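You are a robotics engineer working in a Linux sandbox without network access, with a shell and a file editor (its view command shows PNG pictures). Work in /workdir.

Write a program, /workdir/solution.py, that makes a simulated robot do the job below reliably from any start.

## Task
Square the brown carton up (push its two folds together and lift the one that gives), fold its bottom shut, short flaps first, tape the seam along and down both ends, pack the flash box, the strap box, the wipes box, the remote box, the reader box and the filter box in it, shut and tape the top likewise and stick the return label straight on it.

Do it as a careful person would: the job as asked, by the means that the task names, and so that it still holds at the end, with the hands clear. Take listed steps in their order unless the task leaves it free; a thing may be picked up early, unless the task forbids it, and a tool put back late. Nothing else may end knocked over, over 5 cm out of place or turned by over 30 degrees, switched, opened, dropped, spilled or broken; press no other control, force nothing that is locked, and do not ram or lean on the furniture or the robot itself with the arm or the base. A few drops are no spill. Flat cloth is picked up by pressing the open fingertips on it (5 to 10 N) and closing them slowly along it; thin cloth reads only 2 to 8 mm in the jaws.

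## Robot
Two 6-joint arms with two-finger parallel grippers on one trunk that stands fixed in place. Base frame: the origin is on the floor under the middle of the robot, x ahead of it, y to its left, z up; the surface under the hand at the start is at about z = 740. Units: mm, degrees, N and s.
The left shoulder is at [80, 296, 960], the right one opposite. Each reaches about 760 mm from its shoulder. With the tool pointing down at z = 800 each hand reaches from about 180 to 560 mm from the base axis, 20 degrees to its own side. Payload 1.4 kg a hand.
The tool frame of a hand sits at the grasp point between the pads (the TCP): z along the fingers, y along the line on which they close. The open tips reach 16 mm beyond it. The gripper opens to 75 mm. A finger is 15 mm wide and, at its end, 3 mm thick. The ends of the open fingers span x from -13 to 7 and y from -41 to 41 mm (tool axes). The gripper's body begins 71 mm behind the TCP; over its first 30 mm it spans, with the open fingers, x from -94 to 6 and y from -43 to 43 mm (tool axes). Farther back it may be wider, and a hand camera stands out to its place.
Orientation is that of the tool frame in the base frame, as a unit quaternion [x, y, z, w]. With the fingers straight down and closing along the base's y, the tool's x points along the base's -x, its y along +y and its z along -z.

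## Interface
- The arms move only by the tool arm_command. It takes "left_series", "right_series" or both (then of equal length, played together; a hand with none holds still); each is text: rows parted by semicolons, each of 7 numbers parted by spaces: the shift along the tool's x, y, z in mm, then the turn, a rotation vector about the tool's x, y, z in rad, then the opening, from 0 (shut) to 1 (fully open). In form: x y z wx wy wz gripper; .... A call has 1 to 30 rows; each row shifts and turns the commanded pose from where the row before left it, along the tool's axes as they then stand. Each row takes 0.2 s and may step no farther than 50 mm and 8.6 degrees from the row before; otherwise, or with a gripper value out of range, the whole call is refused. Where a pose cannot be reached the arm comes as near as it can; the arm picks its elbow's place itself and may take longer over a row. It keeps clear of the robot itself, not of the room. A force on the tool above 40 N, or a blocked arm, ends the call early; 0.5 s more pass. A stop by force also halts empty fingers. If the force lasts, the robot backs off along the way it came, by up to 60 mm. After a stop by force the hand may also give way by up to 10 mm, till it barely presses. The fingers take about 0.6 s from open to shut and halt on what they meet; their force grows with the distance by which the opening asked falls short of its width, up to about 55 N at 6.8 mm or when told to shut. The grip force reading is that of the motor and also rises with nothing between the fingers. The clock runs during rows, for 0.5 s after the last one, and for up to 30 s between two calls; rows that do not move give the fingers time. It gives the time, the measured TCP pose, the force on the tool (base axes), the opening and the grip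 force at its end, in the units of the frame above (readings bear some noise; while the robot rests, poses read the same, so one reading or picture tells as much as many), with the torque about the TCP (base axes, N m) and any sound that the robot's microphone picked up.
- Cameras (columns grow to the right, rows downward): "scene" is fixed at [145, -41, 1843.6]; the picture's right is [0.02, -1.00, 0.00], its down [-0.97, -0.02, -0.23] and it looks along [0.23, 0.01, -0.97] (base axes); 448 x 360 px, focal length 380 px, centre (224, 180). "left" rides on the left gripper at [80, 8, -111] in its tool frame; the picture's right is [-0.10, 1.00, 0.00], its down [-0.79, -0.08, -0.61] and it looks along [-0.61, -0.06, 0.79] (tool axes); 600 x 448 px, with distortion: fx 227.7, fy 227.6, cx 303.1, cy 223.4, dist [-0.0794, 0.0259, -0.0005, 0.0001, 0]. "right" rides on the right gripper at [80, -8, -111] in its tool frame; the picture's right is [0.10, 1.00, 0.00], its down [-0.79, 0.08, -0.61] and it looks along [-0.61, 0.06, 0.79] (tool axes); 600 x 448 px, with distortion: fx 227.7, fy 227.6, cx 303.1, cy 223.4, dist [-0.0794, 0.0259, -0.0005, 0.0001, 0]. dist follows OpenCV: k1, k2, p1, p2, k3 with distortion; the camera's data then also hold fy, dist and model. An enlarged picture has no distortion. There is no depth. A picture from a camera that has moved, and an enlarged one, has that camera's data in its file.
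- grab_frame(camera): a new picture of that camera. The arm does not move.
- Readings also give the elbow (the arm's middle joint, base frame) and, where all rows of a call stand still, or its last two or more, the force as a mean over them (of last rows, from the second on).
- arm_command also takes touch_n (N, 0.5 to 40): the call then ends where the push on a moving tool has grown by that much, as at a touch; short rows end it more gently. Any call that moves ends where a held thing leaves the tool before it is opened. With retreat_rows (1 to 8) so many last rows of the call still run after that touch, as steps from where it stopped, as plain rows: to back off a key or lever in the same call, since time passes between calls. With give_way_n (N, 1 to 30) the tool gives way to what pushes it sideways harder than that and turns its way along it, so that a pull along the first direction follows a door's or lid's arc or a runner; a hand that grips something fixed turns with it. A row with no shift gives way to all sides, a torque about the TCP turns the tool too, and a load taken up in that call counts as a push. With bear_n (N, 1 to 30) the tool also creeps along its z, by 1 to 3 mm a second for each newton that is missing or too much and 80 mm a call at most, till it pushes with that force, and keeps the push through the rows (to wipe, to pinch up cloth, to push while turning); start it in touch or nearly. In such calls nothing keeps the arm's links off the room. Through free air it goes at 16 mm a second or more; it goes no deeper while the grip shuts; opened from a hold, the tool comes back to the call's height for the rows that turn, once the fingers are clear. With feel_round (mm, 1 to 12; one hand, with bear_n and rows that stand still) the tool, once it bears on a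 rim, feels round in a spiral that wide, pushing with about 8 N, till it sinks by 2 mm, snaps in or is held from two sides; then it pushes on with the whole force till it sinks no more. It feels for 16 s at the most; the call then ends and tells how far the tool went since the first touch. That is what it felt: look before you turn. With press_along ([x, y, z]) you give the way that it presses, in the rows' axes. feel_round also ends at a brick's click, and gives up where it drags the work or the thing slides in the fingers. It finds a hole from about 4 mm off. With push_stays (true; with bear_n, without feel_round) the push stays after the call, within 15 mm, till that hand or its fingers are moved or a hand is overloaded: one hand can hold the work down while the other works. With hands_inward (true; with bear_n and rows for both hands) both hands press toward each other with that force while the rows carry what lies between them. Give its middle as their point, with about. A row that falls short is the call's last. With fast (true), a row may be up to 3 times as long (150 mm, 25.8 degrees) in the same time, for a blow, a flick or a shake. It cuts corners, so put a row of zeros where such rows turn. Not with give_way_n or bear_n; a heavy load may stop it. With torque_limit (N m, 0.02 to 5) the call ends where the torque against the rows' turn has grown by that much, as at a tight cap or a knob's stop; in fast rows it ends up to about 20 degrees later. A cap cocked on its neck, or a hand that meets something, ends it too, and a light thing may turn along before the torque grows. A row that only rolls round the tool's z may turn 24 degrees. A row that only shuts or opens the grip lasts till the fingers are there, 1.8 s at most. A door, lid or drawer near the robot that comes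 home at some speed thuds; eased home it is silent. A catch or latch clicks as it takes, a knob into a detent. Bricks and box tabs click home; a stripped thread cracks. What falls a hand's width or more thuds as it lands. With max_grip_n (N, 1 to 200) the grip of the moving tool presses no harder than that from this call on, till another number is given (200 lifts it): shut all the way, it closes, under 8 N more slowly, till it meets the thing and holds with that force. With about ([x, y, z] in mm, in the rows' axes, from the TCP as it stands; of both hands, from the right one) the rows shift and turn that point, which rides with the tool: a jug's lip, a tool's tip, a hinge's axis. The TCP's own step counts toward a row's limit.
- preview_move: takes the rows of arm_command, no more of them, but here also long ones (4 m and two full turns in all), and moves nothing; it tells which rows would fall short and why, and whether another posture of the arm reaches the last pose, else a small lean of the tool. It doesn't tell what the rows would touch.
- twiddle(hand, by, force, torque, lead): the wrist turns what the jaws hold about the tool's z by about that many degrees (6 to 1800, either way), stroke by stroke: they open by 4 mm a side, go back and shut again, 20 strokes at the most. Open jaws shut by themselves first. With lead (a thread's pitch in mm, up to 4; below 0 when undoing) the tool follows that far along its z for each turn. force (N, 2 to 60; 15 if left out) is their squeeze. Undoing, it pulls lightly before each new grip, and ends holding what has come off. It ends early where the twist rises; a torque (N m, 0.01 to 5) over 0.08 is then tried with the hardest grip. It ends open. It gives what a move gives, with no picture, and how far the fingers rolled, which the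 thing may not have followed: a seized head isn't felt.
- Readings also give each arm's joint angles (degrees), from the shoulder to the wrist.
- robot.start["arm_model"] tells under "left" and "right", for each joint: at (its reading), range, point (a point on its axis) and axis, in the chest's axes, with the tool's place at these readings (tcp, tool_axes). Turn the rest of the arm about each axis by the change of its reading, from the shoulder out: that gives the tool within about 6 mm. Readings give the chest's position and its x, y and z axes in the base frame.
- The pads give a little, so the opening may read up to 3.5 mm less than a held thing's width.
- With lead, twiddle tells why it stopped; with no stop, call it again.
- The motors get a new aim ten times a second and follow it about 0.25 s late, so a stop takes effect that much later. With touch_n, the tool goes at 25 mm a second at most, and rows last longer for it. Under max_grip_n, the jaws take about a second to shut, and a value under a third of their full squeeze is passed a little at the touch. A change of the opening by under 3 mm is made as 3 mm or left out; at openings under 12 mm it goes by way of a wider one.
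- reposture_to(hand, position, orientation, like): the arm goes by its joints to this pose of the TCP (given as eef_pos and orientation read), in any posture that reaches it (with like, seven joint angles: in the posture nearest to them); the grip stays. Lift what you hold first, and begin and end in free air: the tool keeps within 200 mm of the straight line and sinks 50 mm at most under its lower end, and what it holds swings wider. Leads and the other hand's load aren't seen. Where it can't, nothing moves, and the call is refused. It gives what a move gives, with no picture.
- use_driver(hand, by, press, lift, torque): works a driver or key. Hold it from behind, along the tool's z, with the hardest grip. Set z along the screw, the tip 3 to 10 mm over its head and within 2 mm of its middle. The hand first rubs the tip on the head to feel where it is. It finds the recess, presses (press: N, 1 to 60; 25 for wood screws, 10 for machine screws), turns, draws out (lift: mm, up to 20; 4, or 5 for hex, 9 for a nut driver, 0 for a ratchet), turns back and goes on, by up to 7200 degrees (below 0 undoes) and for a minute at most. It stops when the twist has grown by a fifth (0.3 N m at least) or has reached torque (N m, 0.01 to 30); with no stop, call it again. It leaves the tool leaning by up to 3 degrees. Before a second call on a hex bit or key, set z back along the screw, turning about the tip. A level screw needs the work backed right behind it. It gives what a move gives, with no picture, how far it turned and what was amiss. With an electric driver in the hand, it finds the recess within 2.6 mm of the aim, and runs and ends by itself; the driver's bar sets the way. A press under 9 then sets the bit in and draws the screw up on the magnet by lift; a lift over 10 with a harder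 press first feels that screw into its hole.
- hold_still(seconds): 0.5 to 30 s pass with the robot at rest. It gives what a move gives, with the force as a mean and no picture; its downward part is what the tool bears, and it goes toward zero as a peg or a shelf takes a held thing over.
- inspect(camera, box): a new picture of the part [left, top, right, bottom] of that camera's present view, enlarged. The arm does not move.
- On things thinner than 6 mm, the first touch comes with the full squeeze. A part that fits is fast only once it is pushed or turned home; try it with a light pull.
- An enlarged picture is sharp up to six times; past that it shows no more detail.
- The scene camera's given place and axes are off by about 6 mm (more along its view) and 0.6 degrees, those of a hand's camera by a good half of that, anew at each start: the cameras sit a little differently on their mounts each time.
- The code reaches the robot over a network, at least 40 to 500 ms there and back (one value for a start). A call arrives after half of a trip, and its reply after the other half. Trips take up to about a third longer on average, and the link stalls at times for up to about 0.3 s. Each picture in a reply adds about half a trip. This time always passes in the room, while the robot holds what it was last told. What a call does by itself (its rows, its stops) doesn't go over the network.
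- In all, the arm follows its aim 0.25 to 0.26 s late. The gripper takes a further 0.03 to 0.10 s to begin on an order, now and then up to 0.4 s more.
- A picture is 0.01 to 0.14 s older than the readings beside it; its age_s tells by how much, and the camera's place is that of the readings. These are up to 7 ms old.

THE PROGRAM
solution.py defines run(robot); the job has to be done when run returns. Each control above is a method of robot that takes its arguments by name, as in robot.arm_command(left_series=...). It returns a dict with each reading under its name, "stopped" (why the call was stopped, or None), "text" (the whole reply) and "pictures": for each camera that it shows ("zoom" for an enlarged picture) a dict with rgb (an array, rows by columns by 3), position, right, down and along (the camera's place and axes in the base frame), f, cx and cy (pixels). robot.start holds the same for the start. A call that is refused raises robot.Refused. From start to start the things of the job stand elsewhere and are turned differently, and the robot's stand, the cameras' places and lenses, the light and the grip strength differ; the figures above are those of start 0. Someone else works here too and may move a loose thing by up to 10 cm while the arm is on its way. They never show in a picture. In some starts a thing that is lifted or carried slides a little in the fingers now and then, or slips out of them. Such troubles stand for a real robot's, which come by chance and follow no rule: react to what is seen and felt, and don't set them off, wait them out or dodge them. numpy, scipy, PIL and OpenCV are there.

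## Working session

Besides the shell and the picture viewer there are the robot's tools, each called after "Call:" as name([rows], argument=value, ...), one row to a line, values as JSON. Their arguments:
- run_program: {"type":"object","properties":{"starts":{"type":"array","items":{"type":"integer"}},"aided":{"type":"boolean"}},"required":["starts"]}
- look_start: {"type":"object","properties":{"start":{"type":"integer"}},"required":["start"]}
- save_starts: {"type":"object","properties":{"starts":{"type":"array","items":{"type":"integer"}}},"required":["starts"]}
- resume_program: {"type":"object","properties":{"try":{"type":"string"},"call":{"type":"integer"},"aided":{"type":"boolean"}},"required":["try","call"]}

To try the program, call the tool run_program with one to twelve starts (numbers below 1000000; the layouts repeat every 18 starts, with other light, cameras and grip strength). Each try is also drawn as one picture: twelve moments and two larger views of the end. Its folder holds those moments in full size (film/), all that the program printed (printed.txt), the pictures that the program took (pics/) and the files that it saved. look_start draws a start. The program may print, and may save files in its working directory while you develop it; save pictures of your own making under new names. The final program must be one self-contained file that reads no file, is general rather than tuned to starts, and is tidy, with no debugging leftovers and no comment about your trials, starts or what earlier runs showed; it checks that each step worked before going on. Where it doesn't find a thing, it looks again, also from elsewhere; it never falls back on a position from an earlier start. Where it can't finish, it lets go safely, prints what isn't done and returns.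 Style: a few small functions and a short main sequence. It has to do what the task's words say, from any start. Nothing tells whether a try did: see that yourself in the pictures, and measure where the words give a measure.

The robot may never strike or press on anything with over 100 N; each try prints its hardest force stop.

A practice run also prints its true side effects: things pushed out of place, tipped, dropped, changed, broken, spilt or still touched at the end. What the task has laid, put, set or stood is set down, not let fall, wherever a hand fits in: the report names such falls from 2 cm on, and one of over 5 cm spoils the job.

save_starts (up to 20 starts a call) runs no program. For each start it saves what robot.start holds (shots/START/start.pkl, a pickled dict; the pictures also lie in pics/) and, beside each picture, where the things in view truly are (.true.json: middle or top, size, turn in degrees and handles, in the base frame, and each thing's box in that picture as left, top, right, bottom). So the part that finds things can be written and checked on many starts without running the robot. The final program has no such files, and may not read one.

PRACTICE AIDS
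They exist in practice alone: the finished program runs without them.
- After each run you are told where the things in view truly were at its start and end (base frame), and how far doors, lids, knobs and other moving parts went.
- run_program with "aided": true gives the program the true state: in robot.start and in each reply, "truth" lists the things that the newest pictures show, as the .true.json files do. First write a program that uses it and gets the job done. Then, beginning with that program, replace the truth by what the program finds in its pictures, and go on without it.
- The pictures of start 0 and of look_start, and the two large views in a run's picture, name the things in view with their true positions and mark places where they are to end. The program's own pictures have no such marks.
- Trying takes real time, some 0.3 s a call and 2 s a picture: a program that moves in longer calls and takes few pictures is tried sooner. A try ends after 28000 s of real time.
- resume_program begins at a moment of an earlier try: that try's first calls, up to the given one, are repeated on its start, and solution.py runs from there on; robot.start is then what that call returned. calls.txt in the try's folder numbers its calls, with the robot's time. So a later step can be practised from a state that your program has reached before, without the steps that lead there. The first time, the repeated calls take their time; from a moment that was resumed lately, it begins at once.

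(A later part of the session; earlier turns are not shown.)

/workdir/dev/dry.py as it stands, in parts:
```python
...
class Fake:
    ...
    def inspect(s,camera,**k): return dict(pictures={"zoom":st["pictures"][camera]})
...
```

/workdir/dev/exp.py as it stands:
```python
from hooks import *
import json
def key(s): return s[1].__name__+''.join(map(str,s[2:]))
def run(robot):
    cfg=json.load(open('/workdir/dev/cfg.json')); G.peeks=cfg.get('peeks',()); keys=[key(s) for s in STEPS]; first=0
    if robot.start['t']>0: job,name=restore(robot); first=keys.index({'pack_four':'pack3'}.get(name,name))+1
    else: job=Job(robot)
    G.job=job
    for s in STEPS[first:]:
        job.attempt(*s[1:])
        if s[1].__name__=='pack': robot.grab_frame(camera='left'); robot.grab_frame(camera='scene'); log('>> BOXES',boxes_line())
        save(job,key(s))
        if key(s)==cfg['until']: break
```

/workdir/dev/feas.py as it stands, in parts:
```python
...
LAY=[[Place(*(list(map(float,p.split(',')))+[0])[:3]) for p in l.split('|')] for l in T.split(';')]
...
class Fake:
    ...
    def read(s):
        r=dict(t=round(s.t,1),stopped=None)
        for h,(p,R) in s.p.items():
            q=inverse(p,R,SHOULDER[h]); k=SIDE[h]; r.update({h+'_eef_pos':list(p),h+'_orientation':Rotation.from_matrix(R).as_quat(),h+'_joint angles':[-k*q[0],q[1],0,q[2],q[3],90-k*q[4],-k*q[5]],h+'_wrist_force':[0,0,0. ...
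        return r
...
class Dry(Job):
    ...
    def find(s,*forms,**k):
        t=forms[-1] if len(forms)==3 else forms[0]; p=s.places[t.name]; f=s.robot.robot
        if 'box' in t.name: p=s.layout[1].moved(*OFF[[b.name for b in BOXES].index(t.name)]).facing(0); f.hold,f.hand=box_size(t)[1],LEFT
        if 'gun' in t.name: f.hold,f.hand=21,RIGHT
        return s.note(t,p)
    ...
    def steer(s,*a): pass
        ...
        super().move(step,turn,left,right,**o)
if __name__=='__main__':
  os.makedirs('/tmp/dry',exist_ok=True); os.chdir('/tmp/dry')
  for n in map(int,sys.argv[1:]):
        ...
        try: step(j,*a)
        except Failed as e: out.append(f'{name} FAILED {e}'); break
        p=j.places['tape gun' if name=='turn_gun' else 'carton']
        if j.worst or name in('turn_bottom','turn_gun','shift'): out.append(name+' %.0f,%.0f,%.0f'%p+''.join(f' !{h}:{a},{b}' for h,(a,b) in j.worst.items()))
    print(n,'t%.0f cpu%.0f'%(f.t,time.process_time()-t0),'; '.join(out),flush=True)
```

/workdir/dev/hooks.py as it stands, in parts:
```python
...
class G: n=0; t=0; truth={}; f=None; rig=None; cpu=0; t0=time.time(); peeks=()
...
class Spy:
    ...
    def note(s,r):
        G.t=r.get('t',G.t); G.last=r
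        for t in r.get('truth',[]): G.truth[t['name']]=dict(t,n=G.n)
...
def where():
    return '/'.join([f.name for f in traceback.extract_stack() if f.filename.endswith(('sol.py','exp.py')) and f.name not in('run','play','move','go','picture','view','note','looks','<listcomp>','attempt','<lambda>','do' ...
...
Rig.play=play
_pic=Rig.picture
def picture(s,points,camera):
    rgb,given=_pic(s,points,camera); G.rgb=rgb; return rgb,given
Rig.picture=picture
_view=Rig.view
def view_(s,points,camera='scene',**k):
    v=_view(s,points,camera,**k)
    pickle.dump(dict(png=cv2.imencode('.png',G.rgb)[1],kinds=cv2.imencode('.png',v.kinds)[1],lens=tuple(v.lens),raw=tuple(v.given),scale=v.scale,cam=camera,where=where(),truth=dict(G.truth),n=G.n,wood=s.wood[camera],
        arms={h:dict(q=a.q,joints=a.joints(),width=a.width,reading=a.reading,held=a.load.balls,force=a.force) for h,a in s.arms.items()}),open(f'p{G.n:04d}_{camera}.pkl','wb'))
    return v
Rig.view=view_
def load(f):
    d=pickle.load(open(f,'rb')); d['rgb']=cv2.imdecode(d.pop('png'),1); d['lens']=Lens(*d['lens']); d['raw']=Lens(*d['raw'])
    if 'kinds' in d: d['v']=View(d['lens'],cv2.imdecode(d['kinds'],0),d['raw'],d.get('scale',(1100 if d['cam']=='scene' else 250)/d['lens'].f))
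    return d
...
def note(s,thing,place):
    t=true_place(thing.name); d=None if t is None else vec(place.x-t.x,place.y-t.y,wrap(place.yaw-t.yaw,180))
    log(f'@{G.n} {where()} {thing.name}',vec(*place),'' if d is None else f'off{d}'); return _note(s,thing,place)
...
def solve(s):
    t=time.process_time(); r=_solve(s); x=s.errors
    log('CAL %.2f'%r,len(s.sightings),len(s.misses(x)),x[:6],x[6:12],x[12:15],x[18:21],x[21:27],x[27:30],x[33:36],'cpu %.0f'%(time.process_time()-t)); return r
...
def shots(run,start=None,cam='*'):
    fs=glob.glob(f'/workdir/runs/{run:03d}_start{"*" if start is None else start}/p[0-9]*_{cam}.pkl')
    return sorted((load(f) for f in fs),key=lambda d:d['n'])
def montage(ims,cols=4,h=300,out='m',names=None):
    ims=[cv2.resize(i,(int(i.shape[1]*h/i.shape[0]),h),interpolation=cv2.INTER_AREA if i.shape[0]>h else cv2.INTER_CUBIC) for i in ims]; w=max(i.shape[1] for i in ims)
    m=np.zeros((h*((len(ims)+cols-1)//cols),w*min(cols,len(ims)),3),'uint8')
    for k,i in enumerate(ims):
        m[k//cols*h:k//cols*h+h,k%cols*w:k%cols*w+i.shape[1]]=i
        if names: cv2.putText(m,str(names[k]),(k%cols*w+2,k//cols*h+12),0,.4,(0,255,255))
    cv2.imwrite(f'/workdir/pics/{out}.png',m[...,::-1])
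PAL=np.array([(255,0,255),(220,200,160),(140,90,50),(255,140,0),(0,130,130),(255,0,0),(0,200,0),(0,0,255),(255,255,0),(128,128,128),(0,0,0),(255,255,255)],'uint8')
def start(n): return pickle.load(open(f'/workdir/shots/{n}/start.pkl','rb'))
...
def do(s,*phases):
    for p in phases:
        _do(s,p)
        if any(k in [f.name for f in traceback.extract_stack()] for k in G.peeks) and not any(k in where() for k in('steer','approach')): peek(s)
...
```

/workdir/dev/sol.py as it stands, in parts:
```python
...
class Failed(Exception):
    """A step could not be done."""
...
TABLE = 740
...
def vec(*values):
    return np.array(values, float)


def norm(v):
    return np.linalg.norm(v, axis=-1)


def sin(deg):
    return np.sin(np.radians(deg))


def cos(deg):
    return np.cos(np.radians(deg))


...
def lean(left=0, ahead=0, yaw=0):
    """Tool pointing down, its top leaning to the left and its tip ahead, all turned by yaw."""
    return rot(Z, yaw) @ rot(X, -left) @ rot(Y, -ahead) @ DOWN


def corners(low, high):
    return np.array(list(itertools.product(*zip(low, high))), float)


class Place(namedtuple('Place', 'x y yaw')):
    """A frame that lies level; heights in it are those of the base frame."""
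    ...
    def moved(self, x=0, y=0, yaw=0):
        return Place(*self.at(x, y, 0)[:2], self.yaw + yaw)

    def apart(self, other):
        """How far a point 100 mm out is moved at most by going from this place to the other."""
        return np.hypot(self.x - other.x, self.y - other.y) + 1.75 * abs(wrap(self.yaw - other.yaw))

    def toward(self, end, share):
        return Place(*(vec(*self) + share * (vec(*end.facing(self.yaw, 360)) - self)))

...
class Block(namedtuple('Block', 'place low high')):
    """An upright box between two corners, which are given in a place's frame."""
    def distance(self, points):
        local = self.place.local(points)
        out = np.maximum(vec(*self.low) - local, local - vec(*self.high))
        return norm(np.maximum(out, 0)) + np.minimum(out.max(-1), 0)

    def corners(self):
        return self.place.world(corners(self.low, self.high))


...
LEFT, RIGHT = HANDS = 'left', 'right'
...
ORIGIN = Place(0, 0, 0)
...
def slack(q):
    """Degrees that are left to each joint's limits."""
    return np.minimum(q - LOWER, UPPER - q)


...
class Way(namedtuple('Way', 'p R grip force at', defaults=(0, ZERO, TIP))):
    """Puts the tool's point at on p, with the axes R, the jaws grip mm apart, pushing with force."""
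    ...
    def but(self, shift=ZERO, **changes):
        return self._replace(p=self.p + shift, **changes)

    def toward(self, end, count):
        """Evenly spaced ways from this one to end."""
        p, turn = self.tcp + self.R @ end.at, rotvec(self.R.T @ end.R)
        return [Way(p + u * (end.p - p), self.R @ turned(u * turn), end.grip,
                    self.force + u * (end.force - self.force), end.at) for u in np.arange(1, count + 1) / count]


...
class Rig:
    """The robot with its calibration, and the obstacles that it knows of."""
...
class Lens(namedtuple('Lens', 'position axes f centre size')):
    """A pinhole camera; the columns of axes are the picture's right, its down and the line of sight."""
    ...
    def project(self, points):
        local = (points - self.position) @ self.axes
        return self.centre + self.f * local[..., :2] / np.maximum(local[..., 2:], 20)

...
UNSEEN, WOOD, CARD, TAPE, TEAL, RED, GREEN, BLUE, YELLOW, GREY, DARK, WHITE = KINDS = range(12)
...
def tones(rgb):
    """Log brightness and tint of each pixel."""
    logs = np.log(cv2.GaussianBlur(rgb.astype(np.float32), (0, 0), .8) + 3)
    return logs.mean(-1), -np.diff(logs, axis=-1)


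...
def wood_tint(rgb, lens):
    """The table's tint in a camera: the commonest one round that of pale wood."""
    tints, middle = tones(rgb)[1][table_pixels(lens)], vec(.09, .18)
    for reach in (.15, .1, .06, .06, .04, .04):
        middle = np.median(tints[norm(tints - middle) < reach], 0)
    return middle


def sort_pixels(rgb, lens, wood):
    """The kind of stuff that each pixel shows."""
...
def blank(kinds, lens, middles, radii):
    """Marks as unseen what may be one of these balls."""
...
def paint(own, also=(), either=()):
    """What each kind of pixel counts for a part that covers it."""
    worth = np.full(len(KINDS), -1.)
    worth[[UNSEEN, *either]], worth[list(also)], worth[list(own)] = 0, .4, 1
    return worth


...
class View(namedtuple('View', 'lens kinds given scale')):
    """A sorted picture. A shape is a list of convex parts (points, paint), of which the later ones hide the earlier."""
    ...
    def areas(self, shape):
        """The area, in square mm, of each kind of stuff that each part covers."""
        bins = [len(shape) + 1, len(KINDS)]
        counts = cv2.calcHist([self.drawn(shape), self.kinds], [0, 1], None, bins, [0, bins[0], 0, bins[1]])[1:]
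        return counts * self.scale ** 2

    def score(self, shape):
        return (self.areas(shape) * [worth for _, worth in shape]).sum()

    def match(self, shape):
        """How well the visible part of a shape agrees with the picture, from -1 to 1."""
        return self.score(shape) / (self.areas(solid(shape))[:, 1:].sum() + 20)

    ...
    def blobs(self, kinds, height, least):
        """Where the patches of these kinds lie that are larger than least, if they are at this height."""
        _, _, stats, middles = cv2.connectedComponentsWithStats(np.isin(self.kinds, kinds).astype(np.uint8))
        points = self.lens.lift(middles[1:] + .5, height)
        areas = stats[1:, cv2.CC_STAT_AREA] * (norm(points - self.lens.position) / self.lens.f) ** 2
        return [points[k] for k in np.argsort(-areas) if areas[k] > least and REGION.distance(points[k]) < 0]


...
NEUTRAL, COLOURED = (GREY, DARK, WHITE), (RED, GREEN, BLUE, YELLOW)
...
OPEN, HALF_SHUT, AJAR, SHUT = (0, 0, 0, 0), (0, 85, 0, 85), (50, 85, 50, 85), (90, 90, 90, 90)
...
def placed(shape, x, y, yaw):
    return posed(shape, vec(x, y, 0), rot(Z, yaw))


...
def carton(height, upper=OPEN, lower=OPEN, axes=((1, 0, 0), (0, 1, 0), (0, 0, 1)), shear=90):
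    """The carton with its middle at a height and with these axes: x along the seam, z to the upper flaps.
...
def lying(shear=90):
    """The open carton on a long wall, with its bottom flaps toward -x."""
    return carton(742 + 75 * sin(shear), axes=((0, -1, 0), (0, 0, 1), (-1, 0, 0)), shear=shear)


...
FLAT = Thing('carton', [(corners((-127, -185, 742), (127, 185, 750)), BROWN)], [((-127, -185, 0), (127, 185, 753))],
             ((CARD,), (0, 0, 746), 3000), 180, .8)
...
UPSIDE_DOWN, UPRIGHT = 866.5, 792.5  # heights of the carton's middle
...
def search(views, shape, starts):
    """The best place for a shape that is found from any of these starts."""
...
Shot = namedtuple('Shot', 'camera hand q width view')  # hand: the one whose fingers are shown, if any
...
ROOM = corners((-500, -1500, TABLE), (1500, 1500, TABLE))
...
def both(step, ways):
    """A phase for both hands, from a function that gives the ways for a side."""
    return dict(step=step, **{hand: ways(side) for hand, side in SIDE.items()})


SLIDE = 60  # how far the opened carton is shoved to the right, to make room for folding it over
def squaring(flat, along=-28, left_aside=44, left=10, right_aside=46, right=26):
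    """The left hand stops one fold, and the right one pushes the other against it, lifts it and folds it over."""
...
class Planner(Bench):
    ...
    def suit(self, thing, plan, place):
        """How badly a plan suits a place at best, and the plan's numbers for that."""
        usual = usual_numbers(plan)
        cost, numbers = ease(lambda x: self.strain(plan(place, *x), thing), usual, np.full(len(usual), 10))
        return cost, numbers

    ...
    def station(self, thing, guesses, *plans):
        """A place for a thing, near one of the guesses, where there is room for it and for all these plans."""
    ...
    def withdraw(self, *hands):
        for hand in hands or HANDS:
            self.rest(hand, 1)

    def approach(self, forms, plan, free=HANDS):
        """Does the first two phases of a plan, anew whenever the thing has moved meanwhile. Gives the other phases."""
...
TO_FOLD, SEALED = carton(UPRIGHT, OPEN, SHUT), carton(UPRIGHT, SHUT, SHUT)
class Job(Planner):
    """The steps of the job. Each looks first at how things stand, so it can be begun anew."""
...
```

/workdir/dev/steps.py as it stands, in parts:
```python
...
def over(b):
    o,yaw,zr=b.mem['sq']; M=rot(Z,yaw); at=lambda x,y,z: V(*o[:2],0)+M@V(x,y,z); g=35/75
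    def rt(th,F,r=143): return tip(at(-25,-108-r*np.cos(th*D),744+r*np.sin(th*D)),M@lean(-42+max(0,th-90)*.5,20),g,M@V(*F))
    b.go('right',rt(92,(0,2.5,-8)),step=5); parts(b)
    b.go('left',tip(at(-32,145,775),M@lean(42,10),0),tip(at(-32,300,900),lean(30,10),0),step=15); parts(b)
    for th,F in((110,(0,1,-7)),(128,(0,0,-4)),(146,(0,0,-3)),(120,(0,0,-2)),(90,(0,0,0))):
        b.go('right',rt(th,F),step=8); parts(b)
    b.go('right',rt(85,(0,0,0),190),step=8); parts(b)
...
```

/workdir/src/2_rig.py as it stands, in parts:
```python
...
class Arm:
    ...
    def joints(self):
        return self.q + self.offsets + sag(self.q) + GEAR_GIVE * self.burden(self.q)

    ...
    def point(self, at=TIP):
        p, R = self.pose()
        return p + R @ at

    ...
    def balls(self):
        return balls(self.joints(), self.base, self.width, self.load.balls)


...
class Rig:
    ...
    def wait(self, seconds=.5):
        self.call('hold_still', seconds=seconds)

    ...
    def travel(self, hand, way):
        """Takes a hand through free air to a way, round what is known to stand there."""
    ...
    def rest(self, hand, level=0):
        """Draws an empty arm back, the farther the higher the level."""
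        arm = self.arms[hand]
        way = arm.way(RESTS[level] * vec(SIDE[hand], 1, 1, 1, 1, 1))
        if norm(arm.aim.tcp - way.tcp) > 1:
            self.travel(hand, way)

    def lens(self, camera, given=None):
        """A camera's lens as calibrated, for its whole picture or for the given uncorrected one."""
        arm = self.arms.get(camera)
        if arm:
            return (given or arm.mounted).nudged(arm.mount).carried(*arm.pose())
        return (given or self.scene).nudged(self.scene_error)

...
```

View /workdir/pics/m.png

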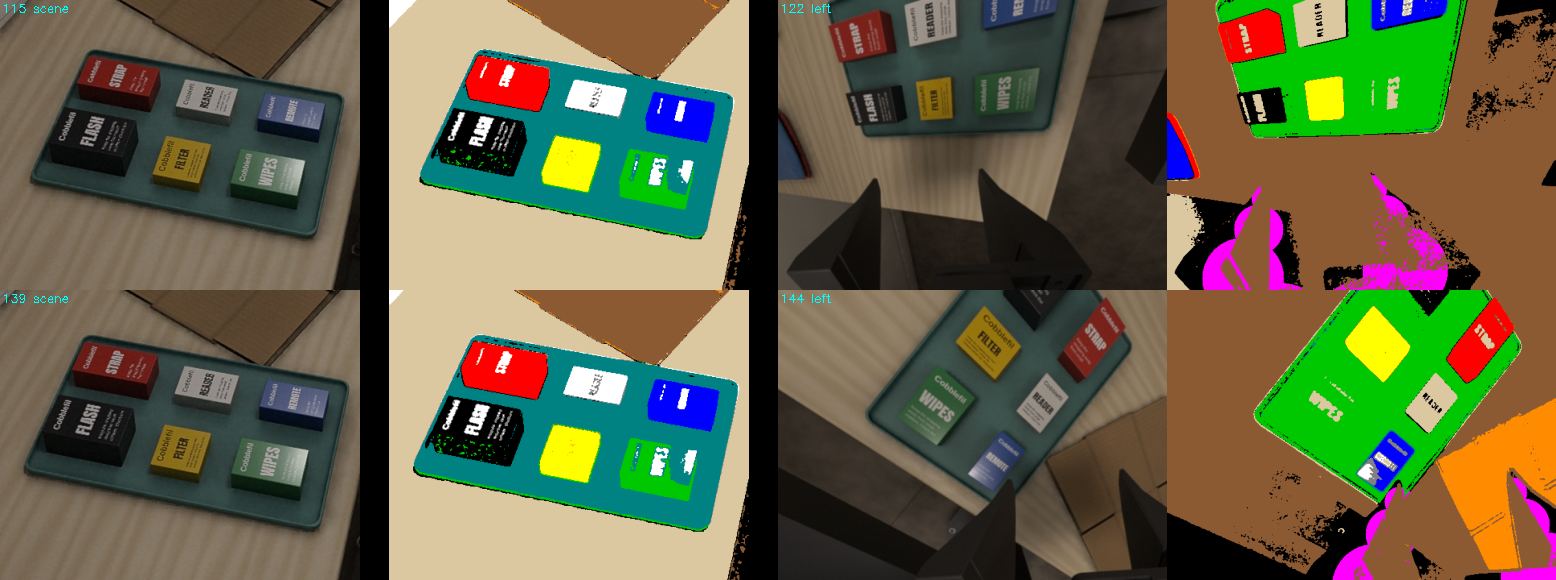

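```bash
cd /workdir; cat > /tmp/v.py <<'E'
import sys; sys.path.insert(0,'/workdir/dev'); from hooks import *
np.set_printoptions(precision=2)
S={d['n']:d for d in shots(108,2)}
d=S[139]; v=d['v']; box=BOXES[4]
print([p.round() for p in v.blobs(box.clue[0],766,500)])
for p in (Place(402,274,1),Place(519.9,356.5,0)):
    p=search([v],box.shape,[p]); sh=placed(box.shape,*p); print(vec(*p),v.score(sh),v.match(sh),v.areas(sh).round())
for st in (0,1,2,9):
  for cam in HANDS:
    L=[d for d in shots(108,st,cam) if d['n']<106]
    print(st,cam,' '.join(str(wood_tint(d['rgb'],d['lens'])) for d in L))
L=[d for d in shots(108,2,'left') if d['n']<106]
montage([d['rgb'] for d in L[:4]],4,200)
E
python3 /tmp/v.py
```

```text
[array([402., 277., 766.]), array([518., 357., 766.])]
[406. 270.   2.] 1438.969194107974 0.43624234488836816 [[   0.    0.    0.    0. 2911.    0.    0.    0.    0.    2.    0.    0.]
 [   0.    0.    0.    0.  915.    0.    0.    0.    0.  214.   16. 2134.]]
[518.9  356.5    0.25] 2095.3714279804326 0.5729483217307632 [[   0.    0.    0.    0.  937.    0.  105.    0.    0.   10. 2151.    0.]
 [   0.    0.    0.    0.    0.    0.   50.    0.    0.  476. 2486.  625.]]
0 left [0.12 0.22] [0.13 0.22] [0.04 0.05] [0.04 0.05] [0.13 0.22] [0.12 0.22] [0.13 0.22] [0.12 0.22] [0.12 0.22] [0.12 0.22] [0.12 0.22]
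0 right [0.15 0.23] [0.15 0.23] [0.07 0.06] [0.07 0.06] [0.15 0.23] [0.15 0.23] [0.15 0.23] [0.09 0.09] [0.15 0.23] [0.07 0.06] [0.15 0.23]
1 left [0.1  0.21] [0.1  0.21] [0.1  0.21] [0.1  0.21] [0.09 0.2 ] [0.1  0.21] [0.09 0.2 ] [0.1 0.2] [0.1  0.21] [0.09 0.21] [0.1  0.21]
1 right [0.05 0.19] [0.04 0.18] [0.05 0.18] [0.05 0.19] [0.05 0.19] [0.05 0.19] [0.05 0.19] [0.05 0.18] [0.05 0.19] [0.05 0.18] [0.05 0.18]
2 left [0.07 0.07] [0.15 0.23] [0.15 0.23] [0.15 0.23] [0.15 0.24] [0.15 0.23] [0.14 0.22] [0.15 0.23] [0.14 0.23] [0.15 0.23] [0.15 0.23]
2 right [0.13 0.19] [0.13 0.19] [0.13 0.19] [0.13 0.2 ] [0.14 0.19] [0.13 0.2 ] [0.14 0.2 ] [0.13 0.19] [0.13 0.19] [0.14 0.19] [0.08 0.08]
9 left [0.1 0.2] [0.09 0.2 ] [0.1 0.2] [0.09 0.2 ] [0.09 0.2 ] [0.09 0.21] [0.09 0.2 ] [0.09 0.2 ] [0.09 0.21] [0.09 0.2 ] [0.09 0.2 ]
9 right [0.11 0.21] [0.11 0.21] [0.1 0.2] [0.11 0.21] [0.11 0.21] [0.11 0.2 ] [0.11 0.21] [0.11 0.21] [0.11 0.21] [0.11 0.21] [0.11 0.21]
```

View /workdir/pics/m.png

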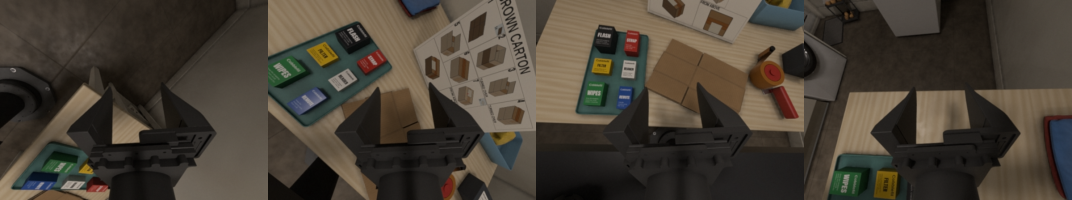

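```bash
cd /workdir; cat > /tmp/v.py <<'E'
import sys; sys.path.insert(0,'/workdir/dev'); from hooks import *
np.set_printoptions(precision=2)
S={d['n']:d for d in shots(108,2)}
d=S[139]; v=d['v']; L,T=tones(d['rgb']); T=T-d['wood']; L=L-np.median(L[v.kinds==WOOD]); print(d['rgb'].shape)
def at(name,*p):
    c,r=v.lens.project(vec(*p)).astype(int); print(name,p,L[r,c].round(2),T[r,c],v.kinds[r,c])
for z in (748,753,758,763): at('reader side',402,277+21,z); 
at('reader top',392,270,766); at('tray',360,320,746); at('tray',460,320,746);at('tray',450,400,746)
for x in range(270,345,10): at('wipes',x,360,772)
for z in (750,760,768): at('wipes side',305,364+24,z)
for z in (750,760,768): at('flash side',512,370+26,z)
h,w=v.kinds.shape
montage([d['rgb'][h//5:4*h//5,w//5:],PAL[v.kinds][h//5:4*h//5,w//5:]],2,330)
E
python3 /tmp/v.py
```

```text
(360, 448, 3)
reader side (402, 298, 748) -1.08 [-0.33 -0.1 ] 4
reader side (402, 298, 753) -1.04 [-0.22 -0.09] 4
reader side (402, 298, 758) -0.93 [-0.18 -0.1 ] 4
reader side (402, 298, 763) -0.91 [-0.2  -0.09] 4
reader top (392, 270, 766) 0.27 [-0.07 -0.17] 11
tray (360, 320, 746) -0.44 [-0.43 -0.16] 4
tray (460, 320, 746) -0.48 [-0.39 -0.17] 4
tray (450, 400, 746) -0.48 [-0.42 -0.17] 4
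wipes (270, 360, 772) 0.54 [-0.16 -0.14] 11
wipes (280, 360, 772) 0.39 [-0.18 -0.12] 4
wipes (290, 360, 772) 0.16 [-0.24 -0.08] 4
wipes (300, 360, 772) -0.01 [-0.29 -0.03] 6
wipes (310, 360, 772) 0.41 [-0.11 -0.18] 11
wipes (320, 360, 772) -0.18 [-0.4   0.05] 6
wipes (330, 360, 772) 0.13 [-0.2 -0.1] 4
wipes (340, 360, 772) -0.35 [-0.5   0.13] 6
wipes side (305, 388, 750) -2.07 [-1.03  0.25] 6
wipes side (305, 388, 760) -1.76 [-1.    0.31] 6
wipes side (305, 388, 768) -1.71 [-0.98  0.36] 6
flash side (512, 396, 750) -2.42 [-0.41 -0.07] 10
flash side (512, 396, 760) -2.29 [-0.36 -0.13] 10
flash side (512, 396, 768) -2.23 [-0.35 -0.07] 10
```

View /workdir/pics/m.png

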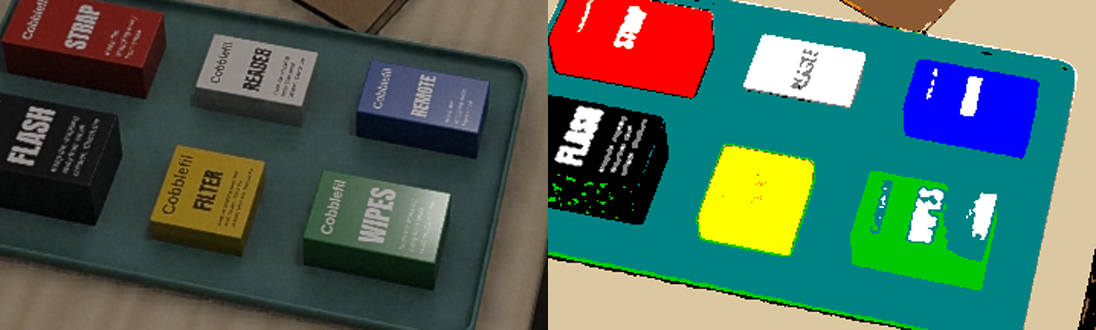

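```bash
cd /workdir; grep -h -o "{'[a-z]* hand out of reach[^}]*}" runs/*/log.txt | sed 's/[0-9]\+/N/g' | sort | uniq -c | sort -rn | head -8 | cut -c1-420; grep -h -A1 '^#220' runs/108_start2/log.txt | head -1 | cut -c1-600; cat > /tmp/l.py <<'E'
import sys; sys.path.insert(0,'/workdir/dev'); from feas import *
for n,l in enumerate(LAY): print(n,'table',l[0].x,'tray',vec(*l[1]),'flat',vec(*l[2]).round(),'gun',vec(*l[3]),'feed',vec(*l[4]),'gap',round(l[1].y-l[2].y), 'in', round(l[2].x-l[0].x))
E
python3 /tmp/l.py
```

```text
      9 {'right hand out of reach, approached as far as the arm can': 'row N (row N: the arm would meet the other arm; short by N.N mm and N.N degrees)'}
      2 {'right hand out of reach, approached as far as the arm can': "row N (row N: the arm would meet the robot's body; short by N.N mm and N.N degrees)"}
      2 {'left hand out of reach, approached as far as the arm can': 'row N (row N: the arm would meet the other arm; short by N.N mm and N.N degrees)'}
#220 t=369.0 square/approach l p[452.3 190.3 763.9] e[1.4 -0.8 23.9] F[0.6 -0.8 -0.8] w0.0 q[-2 43 100 28 35 10] {'right hand out of reach, approached as far as the arm can': "row 7 (row 7: the arm would meet the robot's body; short by 10.0 mm and 0.0 degrees)"} 
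0 table 210.0 tray [425. 270.   0.] flat [400. -70.   0.] gun [ 336. -388.   10.] feed [ 474. -510.    0.] gap 340 in 190
1 table 180.0 tray [397. 374.  -4.] flat [341.  41.  33.] gun [ 283. -233.    5.] feed [ 478. -452.   -3.] gap 333 in 161
2 table 220.0 tray [405. 314.   1.] flat [394.  -4. -22.] gun [ 317. -346.   17.] feed [ 491. -486.   -9.] gap 318 in 174
3 table 310.0 tray [548. 436. 185.] flat [500. 130.   0.] gun [ 436. -188.   10.] feed [ 574. -310.    0.] gap 306 in 190
4 table 305.0 tray [495. 295.   3.] flat [477. -28.  17.] gun [ 422. -310.    5.] feed [ 555. -468.   -9.] gap 323 in 172
5 table 175.0 tray [390. 325.   0.] flat [345.  11.  20.] gun [ 308. -333.   15.] feed [ 447. -473.  -14.] gap 314 in 170
6 table 262.0 tray [497. 240.  -4.] flat [412. -94.  -9.] gun [ 400. -368.    0.] feed [ 552. -544.   -4.] gap 334 in 150
7 table 258.0 tray [447. 425.  13.] flat [410.  62.   1.] gun [ 373. -230.   13.] feed [ 538. -394.    0.] gap 363 in 152
8 table 255.0 tray [490. 368.  -3.] flat [396.  34.  -7.] gun [ 365. -275.   12.] feed [ 484. -455.    0.] gap 334 in 141
9 table 352.0 tray [572. 312.   2.] flat [523.  -3. -15.] gun [ 488. -321.    6.] feed [ 607. -470.    6.] gap 315 in 171
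10 table 250.0 tray [465. 470.   0.] flat [433. 104.  19.] gun [ 423. -196.   24.] feed [ 575. -355.  -26.] gap 366 in 183
11 table 312.0 tray [525. 467.   0.] flat [542. 145.  22.] gun [ 424. -158.    7.] feed [ 620. -322.    2.] gap 322 in 230
12 table 256.0 tray [480. 325.   0.] flat [421.  -9.  19.] gun [ 415. -324.   14.] feed [ 562. -472.  -21.] gap 334 in 165
13 table 210.0 tray [410. 382.   0.] flat [390.  52.  -3.] gun [ 334. -270.    8.] feed [ 518. -456.   34.] gap 330 in 180
14 table 315.0 tray [530. 324.   0.] flat [531.  -9.  -3.] gun [ 413. -319.   10.] feed [ 620. -481.    7.] gap 333 in 216
15 table 165.0 tray [383. 372.  -2.] flat [379.  33.  -9.] gun [ 300. -280.   10.] feed [ 363. -448.    9.] gap 339 in 214
16 table 275.0 tray [470. 315.   4.] flat [497. -27.  -2.] gun [ 403. -330.    4.] feed [ 540. -486.   18.] gap 342 in 222
17 table 208.0 tray [421. 418.   4.] flat [366.  81.  -4.] gun [ 338. -237.   11.] feed [ 423. -415.   23.] gap 337 in 158
```

```bash
cd /workdir; tools/ed <<'E'
sub(("TRUNK = [Block(ORIGIN, (-300, -420, 0), (150, 420, 890))","TRUNK = [Block(ORIGIN, (-300, -420, 0), (168, 420, 890))"),
("""        stopped = reply['stopped']
        row = stopped""","""        stopped = reply['stopped'] or next((key for key in reply if 'out of reach' in key), None)
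        row = stopped"""),
("""            if stopped or any(key.startswith(arm.hand + ' hand out of reach') for key in reply):
""","""            if stopped:
"""),
("UNSEEN, WOOD, CARD, TAPE, TEAL, RED, GREEN, BLUE, YELLOW, GREY, DARK, WHITE = KINDS = range(12)",
 "UNSEEN, WOOD, CARD, TAPE, TEAL, RED, GREEN, BLUE, YELLOW, GREY, DARK, WHITE, PALE = KINDS = range(13)"),
("(TEAL, -.4, -.14), (TEAL, -.27, -.14),","(TEAL, -.4, -.14), (PALE, -.24, -.12),"),
("| (kinds == TEAL) & (light < -1.5)] = DARK","| np.isin(kinds, (TEAL, PALE)) & (light < -1.5)] = DARK"),
("paint(kinds, set(NEUTRAL) - set(kinds), COLOURED))]","paint(kinds, [GREY, WHITE, PALE], [*COLOURED, DARK]))]"),
("paint([TEAL], [*COLOURED, *NEUTRAL]))]","paint([TEAL, PALE], [*COLOURED, *NEUTRAL]))]"),
("((TEAL,), (0, 0, 746), 2000)","((TEAL, PALE), (0, 0, 746), 2000)"),
("paint([DARK, GREY], [TEAL], [WHITE])","paint([DARK, GREY], [TEAL, PALE], [WHITE])"),
("paint([WOOD], [CARD, TAPE, TEAL, *COLOURED], [WHITE])","paint([WOOD], [CARD, TAPE, TEAL, PALE, *COLOURED], [WHITE])"),
("CONTENTS = paint([CARD, TAPE, *COLOURED], NEUTRAL)","CONTENTS = paint([CARD, TAPE, *COLOURED], [*NEUTRAL, PALE])"),
("""    \"\"\"The open carton on a long wall, with its bottom flaps toward -x.\"\"\"
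    return carton(742 + 75 * sin(shear), axes=((0, -1, 0), (0, 0, 1), (-1, 0, 0)), shear=shear)
""","""    \"\"\"The carton on a long wall, opened by this angle, with its bottom flaps toward -x.\"\"\"
    return carton(742 + 75 * sin(shear), axes=((0, -1, 0), (0, 0, 1), (-1, 0, 0)), shear=shear) if shear else FLAT
"""),
("""        self.wood = {}
""","""        self.wood = {'scene': wood_tint(robot.start['pictures']['scene']['rgb'], self.scene)}
"""),
("""            self.travel(hand, arm.way(q, 75))
            for camera, points in ('scene', arm.point() + corners((-60,) * 3, (60,) * 3)), (hand, ROOM):
                view = self.view(points, camera, arms_too=True)
                shots.append(Shot(camera, hand, arm.joints() - arm.offsets, arm.width, view))
        self.rest(hand, 2)
        return shots
""","""            self.travel(hand, arm.way(q, 75))
            for camera, points in ('scene', arm.point() + corners((-60,) * 3, (60,) * 3)), (hand, ROOM):
                picture = self.picture(points, camera)
                shots.append(Shot(camera, hand, arm.joints() - arm.offsets, arm.width, picture))
        self.rest(hand, 2)
        self.wood[hand] = np.median([wood_tint(*shot.view[:2]) for shot in shots if shot.camera == hand], 0)
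        return [shot._replace(view=View.of(*shot.view, self.wood[shot.camera])) for shot in shots]
"""),
("""    def drawn(self, shape):""","""    @staticmethod
    def of(rgb, lens, given, scale, wood):
        return View(lens, sort_pixels(rgb, lens, wood), given, scale)

    def drawn(self, shape):"""),
)
fn('picture','''    def picture(self, points, camera):
        """An enlarged picture of the room round these points, its lens with and without correction, and its scale."""
        if self.moving:
            self.wait()
        lens = self.lens(camera)
        pixels = np.clip(lens.project(points), 0, lens.size)
        half = lens.size / 2 * np.clip((np.ptp(pixels, axis=0) / lens.size).max(), 1 / 7, 1)
        middle = np.clip((pixels.min(0) + pixels.max(0)) / 2, half, lens.size - half)
        box = [int(v) for v in (*(middle - half), *(middle + half))]
        picture = self.robot.inspect(camera=camera, box=box)['pictures']['zoom']
        given = Lens.of(picture, self.arms[camera].reading if camera in HANDS else None)
        return picture['rgb'], self.lens(camera, given), given, norm(points.mean(0) - lens.position) / given.f
''')
fn('view','''    def view(self, points, camera='scene'):
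        """A sorted picture of the room round these points, in which the arms count as unseen."""
        view = View.of(*self.picture(points, camera), self.wood[camera])
        for arm in self.arms.values():
            blank(view.kinds, view.lens, *balls(arm.joints(), arm.base, arm.width))
        return view
''')
fn('squaring','''def squaring(place, shear, left, right):
    """The left hand stops one fold, and the right one pushes the other against it, lifts it and folds it over."""
    def stop(y, z, push=0, down=0):
        return Way(flat.at(-10, 185 + y, TABLE + z), lean(44, left, flat.yaw), 0, flat.R @ (0, -push, -down))

    def poke(y, z, push=0, down=0, steeper=0):
        return Way(flat.at(-10, y - 185, TABLE + z), lean(steeper - 46, right, flat.yaw), 35,
                   flat.R @ (0, push, -down), vec(6, -17.5, 16.5))

    def fold(angle, push, down=0, slide=0):
        return poke(151 - slide - 150 * cos(angle), 3.5 + 150 * sin(angle), push, down, max(angle - 80, 0) / 2.5)

    inward, height = 150 - 150 * cos(shear), max(150 * sin(shear) - 8, 8.7)
    flat, clear = place.moved(0, -inward / 2), inward - (45 if shear else 15)
    arc = [at for at in ((2.5, 5, 0), (5, 9, 0), (8, 17, 0), (12, 17, 0), (18, 15, 0), (30, 9, 0), (45, 6, 0),
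                         (60, 4, 1), (75, 3.5, 3), (90, 3, 7), (99, 1.5, 12)) if at[0] >= shear]
    return (dict(left=[stop(8, 90)], right=[poke(clear, height + 80)]),
            dict(step=10, left=[stop(7, 12), stop(7, 0), stop(7, 0, 0, 4)],
                 right=[poke(clear, 12), poke(clear, 0), poke(clear, 0, 0, 3)]),
            dict(right=[poke(y, height) for y in (clear, inward - 7, inward - 2, inward + 4)]),
            dict(step=6, left=[stop(1, 0, push, 4) for _, push, _ in arc], right=[fold(*at) for at in arc]),
            dict(step=8, left=[stop(14, 8), stop(18, 30), stop(8, 30, 3), stop(8 - SLIDE, 30, 6), stop(8 - SLIDE, 30, 3)],
                 right=[*2 * [fold(99, 1.5, 12)], fold(99, 2, 6), fold(99, 2, 6, SLIDE), fold(100, 1.5, 12, SLIDE)]),
            dict(left=[stop(30 - SLIDE, 45), stop(175 - SLIDE, 190)]),
            dict(step=8, right=[fold(angle, 0, down, SLIDE) for angle, down in ((110, 11), (122, 8), (136, 6))]),
            dict(step=8, right=[fold(120, 0, 3, SLIDE), fold(105, 0, 1, SLIDE), fold(97, 0, 0, SLIDE).but(12 * Z),
                                fold(90, 0, 0, SLIDE).but(55 * Z)]))


def dragging(place, end, ahead):
    """Both hands press on the flat carton and drag it to end."""
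    def press(step, *stops):
        def way(side, at, z, push=0, pull=0):
            line = end.at(0, side * 120, 0) - place.at(0, side * 120, 0)
            return Way(at.at(0, side * 120, TABLE + z), lean(side * 15, ahead, at.yaw / 2), 0,
                       pull * line / max(norm(line), 20) - push * Z)

        return both(step, lambda side: [way(side, *stop) for stop in stops])

    return (press(15, (place, 90)), press(12, (place, 25)), press(6, (place, 7), (place, 7, 7)),
            press(8, *((place.toward(end, u), 7, 7, 2) for u in (.1, .4, .7, 1)), (end, 7), (end, 20)),
            press(15, (end, 90)))
''')
fn('square','''    def lay_out(self):
        """Drags the flat carton to a place that suits the squaring, unless it lies well."""
        place = self.find(FLAT)
        if self.suit(FLAT, self.opening, place)[0] > 1.5:
            end = self.station(FLAT, [self.flat_place()], self.opening,
                               lambda end, ahead=20: dragging(place, end, ahead))
            self.do(*self.approach([FLAT], lambda place, ahead=20: dragging(place, end, ahead)))
            self.note(FLAT, end)
            self.withdraw()
            if self.find(FLAT).apart(end) > 45:
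                raise Failed('the carton has not followed')

    def opening(self, place, left=10, right=26):
        shear = next(shear for shear in SHEARS if lying(shear) is self.forms['carton'])
        return squaring(place, shear, left, right)

    def square(self):
        forms = [lying(shear) for shear in SHEARS]
        self.find(*forms)
        if self.forms['carton'] is not lying():
            near, *rest, back = self.approach(forms, self.opening)
            rise = self.right.point(self.right.aim.at)[2] - TABLE - 1.3
            self.steer(RIGHT, [way.but(rise * Z) for way in near[RIGHT]], Z)
            self.do(*rest)
            self.wait(2)
            self.do(back)
            self.note(lying(), Place(*self.right.point()[:2], self.places['carton'].yaw).moved(10, 110))
            self.withdraw()
            self.expect(*forms[::-1], why='the carton has not stayed square')
''')
sub(("TO_FOLD, SEALED = carton(UPRIGHT, OPEN, SHUT), carton(UPRIGHT, SHUT, SHUT)\n","TO_FOLD, SEALED = carton(UPRIGHT, OPEN, SHUT), carton(UPRIGHT, SHUT, SHUT)\nSHEARS = 0, 20, 28, 36, 50, 70, 90\n"),
("""    def expect(self""","""    def flat_place(self):
        return Place(max(410, self.places['table'].x + 130), min(self.places['tray'].y - 335, 60), 0)

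    def expect(self"""),
("Block(self.places['carton'], (-90, -255, 0), (20, 0, 790))]","Block(self.flat_place(), (-80, -255, 0), (40, 0, 790))]"),
("('square the carton up', Job.square), ","('lay the carton ready', Job.lay_out), ('square the carton up', Job.square),\n         "))
E
python3 - <<'E'
import re
s=open('/workdir/dev/hooks.py').read()
a=s.index('_pic=Rig.picture'); b=s.index('def load(f):')
s=s[:a]+'''_pic=Rig.picture
def picture(s,points,camera):
    r=_pic(s,points,camera); G.rgb=r[0]
    if 'finger_shots' in where(): dump(s,View(r[1],np.zeros(r[0].shape[:2],'uint8'),*r[2:]),camera)
    return r
Rig.picture=picture
def dump(s,v,camera):
    pickle.dump(dict(png=cv2.imencode('.png',G.rgb)[1],kinds=cv2.imencode('.png',v.kinds)[1],lens=tuple(v.lens),raw=tuple(v.given),scale=v.scale,cam=camera,where=where(),truth=dict(G.truth),n=G.n,wood=s.wood.get(camera),
        arms={h:dict(q=a.q,joints=a.joints(),width=a.width,reading=a.reading,held=a.load.balls,force=a.force) for h,a in s.arms.items()}),open(f'p{G.n:04d}_{camera}.pkl','wb'))
_view=Rig.view
def view_(s,points,camera='scene'):
    v=_view(s,points,camera); dump(s,v,camera); return v
Rig.view=view_
'''+s[b:]
s=s.replace("(255,255,255)],'uint8')","(255,255,255),(150,210,210)],'uint8')")
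open('/workdir/dev/hooks.py','w').write(s)
s=open('/workdir/dev/feas.py').read()
s=s.replace("t=forms[-1] if len(forms)==3 else forms[0]","t=forms[-1] if len(forms)==3 else forms[0]").replace("name in('turn_bottom','turn_gun','shift')","name in('turn_bottom','turn_gun','shift','lay_out')")
s=s.replace("        p=j.places['tape gun'","        if name=='lay_out': out.append('(%.1f %s)'%((lambda c,n:(c,vec(*n).round()))(*j.suit(FLAT,j.opening,j.places['carton'])))+('moved' if j.places['carton']!=LAY[n][2] else ''))\n        if name==os.environ.get('UNTIL'): break\n        p=j.places['tape gun'")
s=s.replace("out.append(f'{name} FAILED {e}'); break","out.append(f'{name} FAILED {e}'); break")
open('/workdir/dev/feas.py','w').write(s)
E
cat tools/feas; UNTIL=stand_up tools/feas
```

```text
#!/bin/bash
cd /workdir/dev; (python3 feas.py 0 1 2 3 4 5 6 7 8 > /tmp/f1 &  python3 feas.py 9 10 11 12 13 14 15 16 17 > /tmp/f2; wait); cat /tmp/f1 /tmp/f2
0 t128 cpu3 turn_gun 271,-366,-80; (33.0 [11. 26.])moved; lay_out 410,-66,0
1 t131 cpu4 turn_gun 267,-284,-80; (0.0 [11. 26.])moved; lay_out 402,5,0
2 t130 cpu3 turn_gun 251,-327,-80; (33.0 [10. 26.])moved; lay_out 409,-22,0
3 t134 cpu5 turn_gun 331,-240,-85; (0.0 [11. 26.])moved; lay_out 447,45,0
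4 t132 cpu4 turn_gun 376,-562,71; (42.1 [10. 26.])moved; lay_out 451,-35,-1
5 t133 cpu4 turn_gun 274,-314,-100; (0.0 [10. 26.])moved; lay_out 410,-45,-1
6 t131 cpu5 turn_gun 369,-616,69; (4.5 [12. 31.])moved; lay_out 397,-113,-2
7 t134 cpu5 turn_gun 342,-457,67; (17.7 [14. 24.])moved; lay_out 427,70,-1
8 t130 cpu4 turn_gun 328,-500,70; (95.0 [10. 26.])moved; lay_out 403,26,-0
9 t133 cpu4 turn_gun 454,-372,-100; (115.8 [11. 26.])moved; lay_out 494,-17,-2
10 t110 cpu3 turn_gun 407,-423,68; (0.5 [10. 16.]); lay_out 433,104,19
11 t140 cpu5 turn_gun 441,-414,70; (0.2 [17. 28.])moved; lay_out 449,93,0
12 t106 cpu2 turn_gun 334,-549,70; (1.2 [20. 26.]); lay_out 421,-9,19
13 t130 cpu3 turn_gun 268,-251,-80; (33.0 [11. 26.])moved; lay_out 410,46,0
14 t133 cpu4 turn_gun 382,-544,70; (117.0 [11. 28.])moved; lay_out 457,-4,2
15 t134 cpu5 turn_gun 234,-428,84; (2.2 [19. 20.])moved; lay_out 410,15,-6
16 t134 cpu5 turn_gun 372,-554,70; (12.0 [10. 26.])moved; lay_out 417,-18,-3
17 t132 cpu5 turn_gun 247,-468,63; (0.0 [10. 26.])moved; lay_out 410,56,0
```

```bash
cd /workdir; cat > /tmp/l.py <<'E'
import sys; sys.path.insert(0,'/workdir/dev'); from feas import *
os.chdir('/tmp/dry')
def why(j,phases,thing):
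    out=[]
    for h in HANDS:
        ways=[w for p in phases for w in p.get(h,())]
        if not ways: continue
        a=j.arms[h]; q=a.solve(ways); sl=slack(q)
        out.append(f'{h} slack{sl.min(0).round()}')
        m,r=balls(q,a.base,ways[0].grip); r=r-12*np.isin(r,FINGER_BALLS[:2,3])
        for n,bl in {**j.blocks,'trunk':TRUNK}.items():
            if n==thing.name: continue
            g=np.min([b.distance(m)-r for b in bl],0)
            if g.min()<8: out.append(f'{n} {g.min():.0f} way,ball{np.unravel_index(g.argmin(),g.shape)}'.replace('np.int64',''))
    return '; '.join(out)
if __name__=='__main__':
  for n in (0,8,9,14):
    f=Fake(start(0)); j=Dry(Spy(f)); j.layout=LAY[n]
    for _,step,*a in STEPS[:3]: j.worst={}; name=''; import feas; feas.name='x'; step(j,*a)
    p=j.places['carton']; print(n,vec(*p),why(j,j.opening(p,*j.suit(FLAT,j.opening,p)[1]),FLAT))
E
python3 /tmp/l.py
```

```text
0 [410. -66.   0.] left slack[124.  77.  46.  33.  43.  88.]; tray 6 way,ball((2), (17)); reader box 3 way,ball((2), (7)); right slack[108.  82.  35.  63.  40.  79.]
8 [403.1  25.7  -0.4] left slack[116.  76.  47.  14.  43.  93.]; tray 6 way,ball((2), (17)); remote box -0 way,ball((2), (7)); right slack[97. 84. 27. 57. 48. 68.]; tape gun -2 way,ball((2), (8))
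9 [493.7 -17.5  -1.6] left slack[126.  64.  41.  13.  43. 101.]; tray 6 way,ball((4), (17)); remote box -1 way,ball((2), (7)); reader box 2 way,ball((2), (18)); right slack[108.  75.  51.  64.  45.  76.]; tape gun 4 way,ball((2), (8))
14 [457.2  -4.3   1.6] left slack[122.  72.  58.  21.  43.  98.]; tray 6 way,ball((2), (17)); remote box -1 way,ball((2), (7)); reader box 2 way,ball((2), (18)); right slack[104.  78.  43.  69.  45.  75.]; tape gun 3 way,ball((2), (10))
```

```bash
cd /workdir; tools/ed <<'E'
sub(("self.places['tray'].y - 335, 60), 0)","self.places['tray'].y - 352, 60), 0)"),
("(-80, -255, 0), (40, 0, 790))]","(-100, -272, 0), (50, 0, 790))]"),
("self.opening, place)[0] > 1.5:","self.opening, place)[0] > 3:"))
E
tools/feas
```

```text
0 t900 cpu15 turn_gun 306,-439,-100; (0.0 [10. 26.])moved; lay_out 410,-90,0; shut_bottom 301,-58,-92 !x:7,links; turn_bottom 441,-30,-22; shift 408,-20,23
1 t894 cpu17 turn_gun 250,-294,-80; (0.0 [11. 26.])moved; lay_out 364,24,3; shut_bottom 261,1,-90 !x:0,links; turn_bottom 437,73,-20; pack3 400,35,0 !lj:-2,j3*; shift 402,34,24
2 t909 cpu16 turn_gun 333,-393,-101; (0.0 [10. 26.])moved; lay_out 410,-46,0; shut_bottom 316,-26,-91 !x:8,links; turn_bottom 444,-6,-22; pack3 400,-8,0 !lj:-8,j2*; shift 404,-8,24
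3 t912 cpu18 turn_gun 330,-448,59; (55.5 [11. 26.])moved; lay_out 445,52,1; square 452,80,1 !rc:-4,tape gun; turn_bottom 451,56,-20; shift 447,53,15
4 t909 cpu16 turn_gun 315,-384,-81; (0.0 [10. 26.])moved; lay_out 442,-73,-0; turn_bottom 450,-4,-22; shift 443,-4,16
5 t903 cpu16 turn_gun 274,-384,-100; (0.0 [10. 26.])moved; lay_out 401,-35,1; shut_bottom 307,-35,-91 !x:7,links; turn_bottom 421,35,-13; pack2 400,-2,0 !lj:-14,j2; pack3 400,-2,0 !lj:-23,j2; shift 404,-2,24
6 t906 cpu17 turn_gun 420,-460,-119; (0.1 [10. 29.])moved; lay_out 407,-119,-2; shut_bottom 335,-1,-90 !x:10,links; turn_bottom 450,-32,-22; shift 409,-21,23
7 t896 cpu17 turn_gun 282,-267,-82; (0.0 [11. 26.])moved; lay_out 427,58,-0; turn_bottom 449,47,-21; shift 401,47,24
8 t908 cpu16 turn_gun 285,-319,-80; (0.0 [10. 26.])moved; lay_out 410,8,0; turn_bottom 450,23,-22; shift 403,23,24
9 t921 cpu16 turn_gun 400,-572,66; (0.0 [11. 24.])moved; lay_out 528,-51,9; turn_bottom 494,-2,-21; shift 484,-2,8
10 t888 cpu16 turn_gun 350,-431,54; (0.0 [10. 26.]); lay_out 433,104,19; stand_up 308,1,-90 !lj:-1,j2; shut_bottom 308,1,-90 !x:6,links; turn_bottom 445,61,-20; shift 400,66,23
11 t924 cpu19 turn_gun 431,-427,66; (0.1 [15. 27.])moved; lay_out 450,81,0; turn_bottom 452,67,-19; shift 449,66,14
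12 t881 cpu15 turn_gun 376,-558,65; (1.2 [20. 26.]); lay_out 421,-9,19; stand_up 332,0,-90 !lj:1,j2; shut_bottom 332,0,-90 !x:9,links; turn_bottom 450,0,-22; shift 404,0,24
13 t898 cpu15 turn_gun 268,-316,-80; (0.0 [10. 26.])moved; lay_out 410,22,0; shut_bottom 302,64,-87 !x:7,links; turn_bottom 450,28,-22; shift 403,27,24
14 t913 cpu16 turn_gun 487,-382,-109; (0.0 [10. 28.])moved; lay_out 455,-41,-1; turn_bottom 457,1,-22; shift 452,0,15
15 t908 cpu16 turn_gun 235,-420,88 !rc:-10,label feeder*; (8.3 [17. 20.])moved; lay_out 412,20,-5; shut_bottom 333,23,-89 !x:10,links; turn_bottom 450,23,-22; tape_bottom 450,23,-22 !rc:-10,label feeder; pack2 400,23,0 !lj:-11,j3*; pack3 400,23,0 !lj:-21,j2*; tape_top 450,23,-22 !rc:-10,label feeder; shift 403,22,24; return_gun 403,22,24 !rc:-10,label feeder
16 t909 cpu16 turn_gun 332,-574,69; (0.0 [10. 24.])moved; lay_out 457,-50,8; turn_bottom 450,-4,-22; shift 417,-4,22
17 t902 cpu17 turn_gun 247,-469,63; (0.0 [10. 26.])moved; lay_out 410,56,0; shut_bottom 299,57,-88 !x:6,links; turn_bottom 449,44,-22; shift 402,44,24
```

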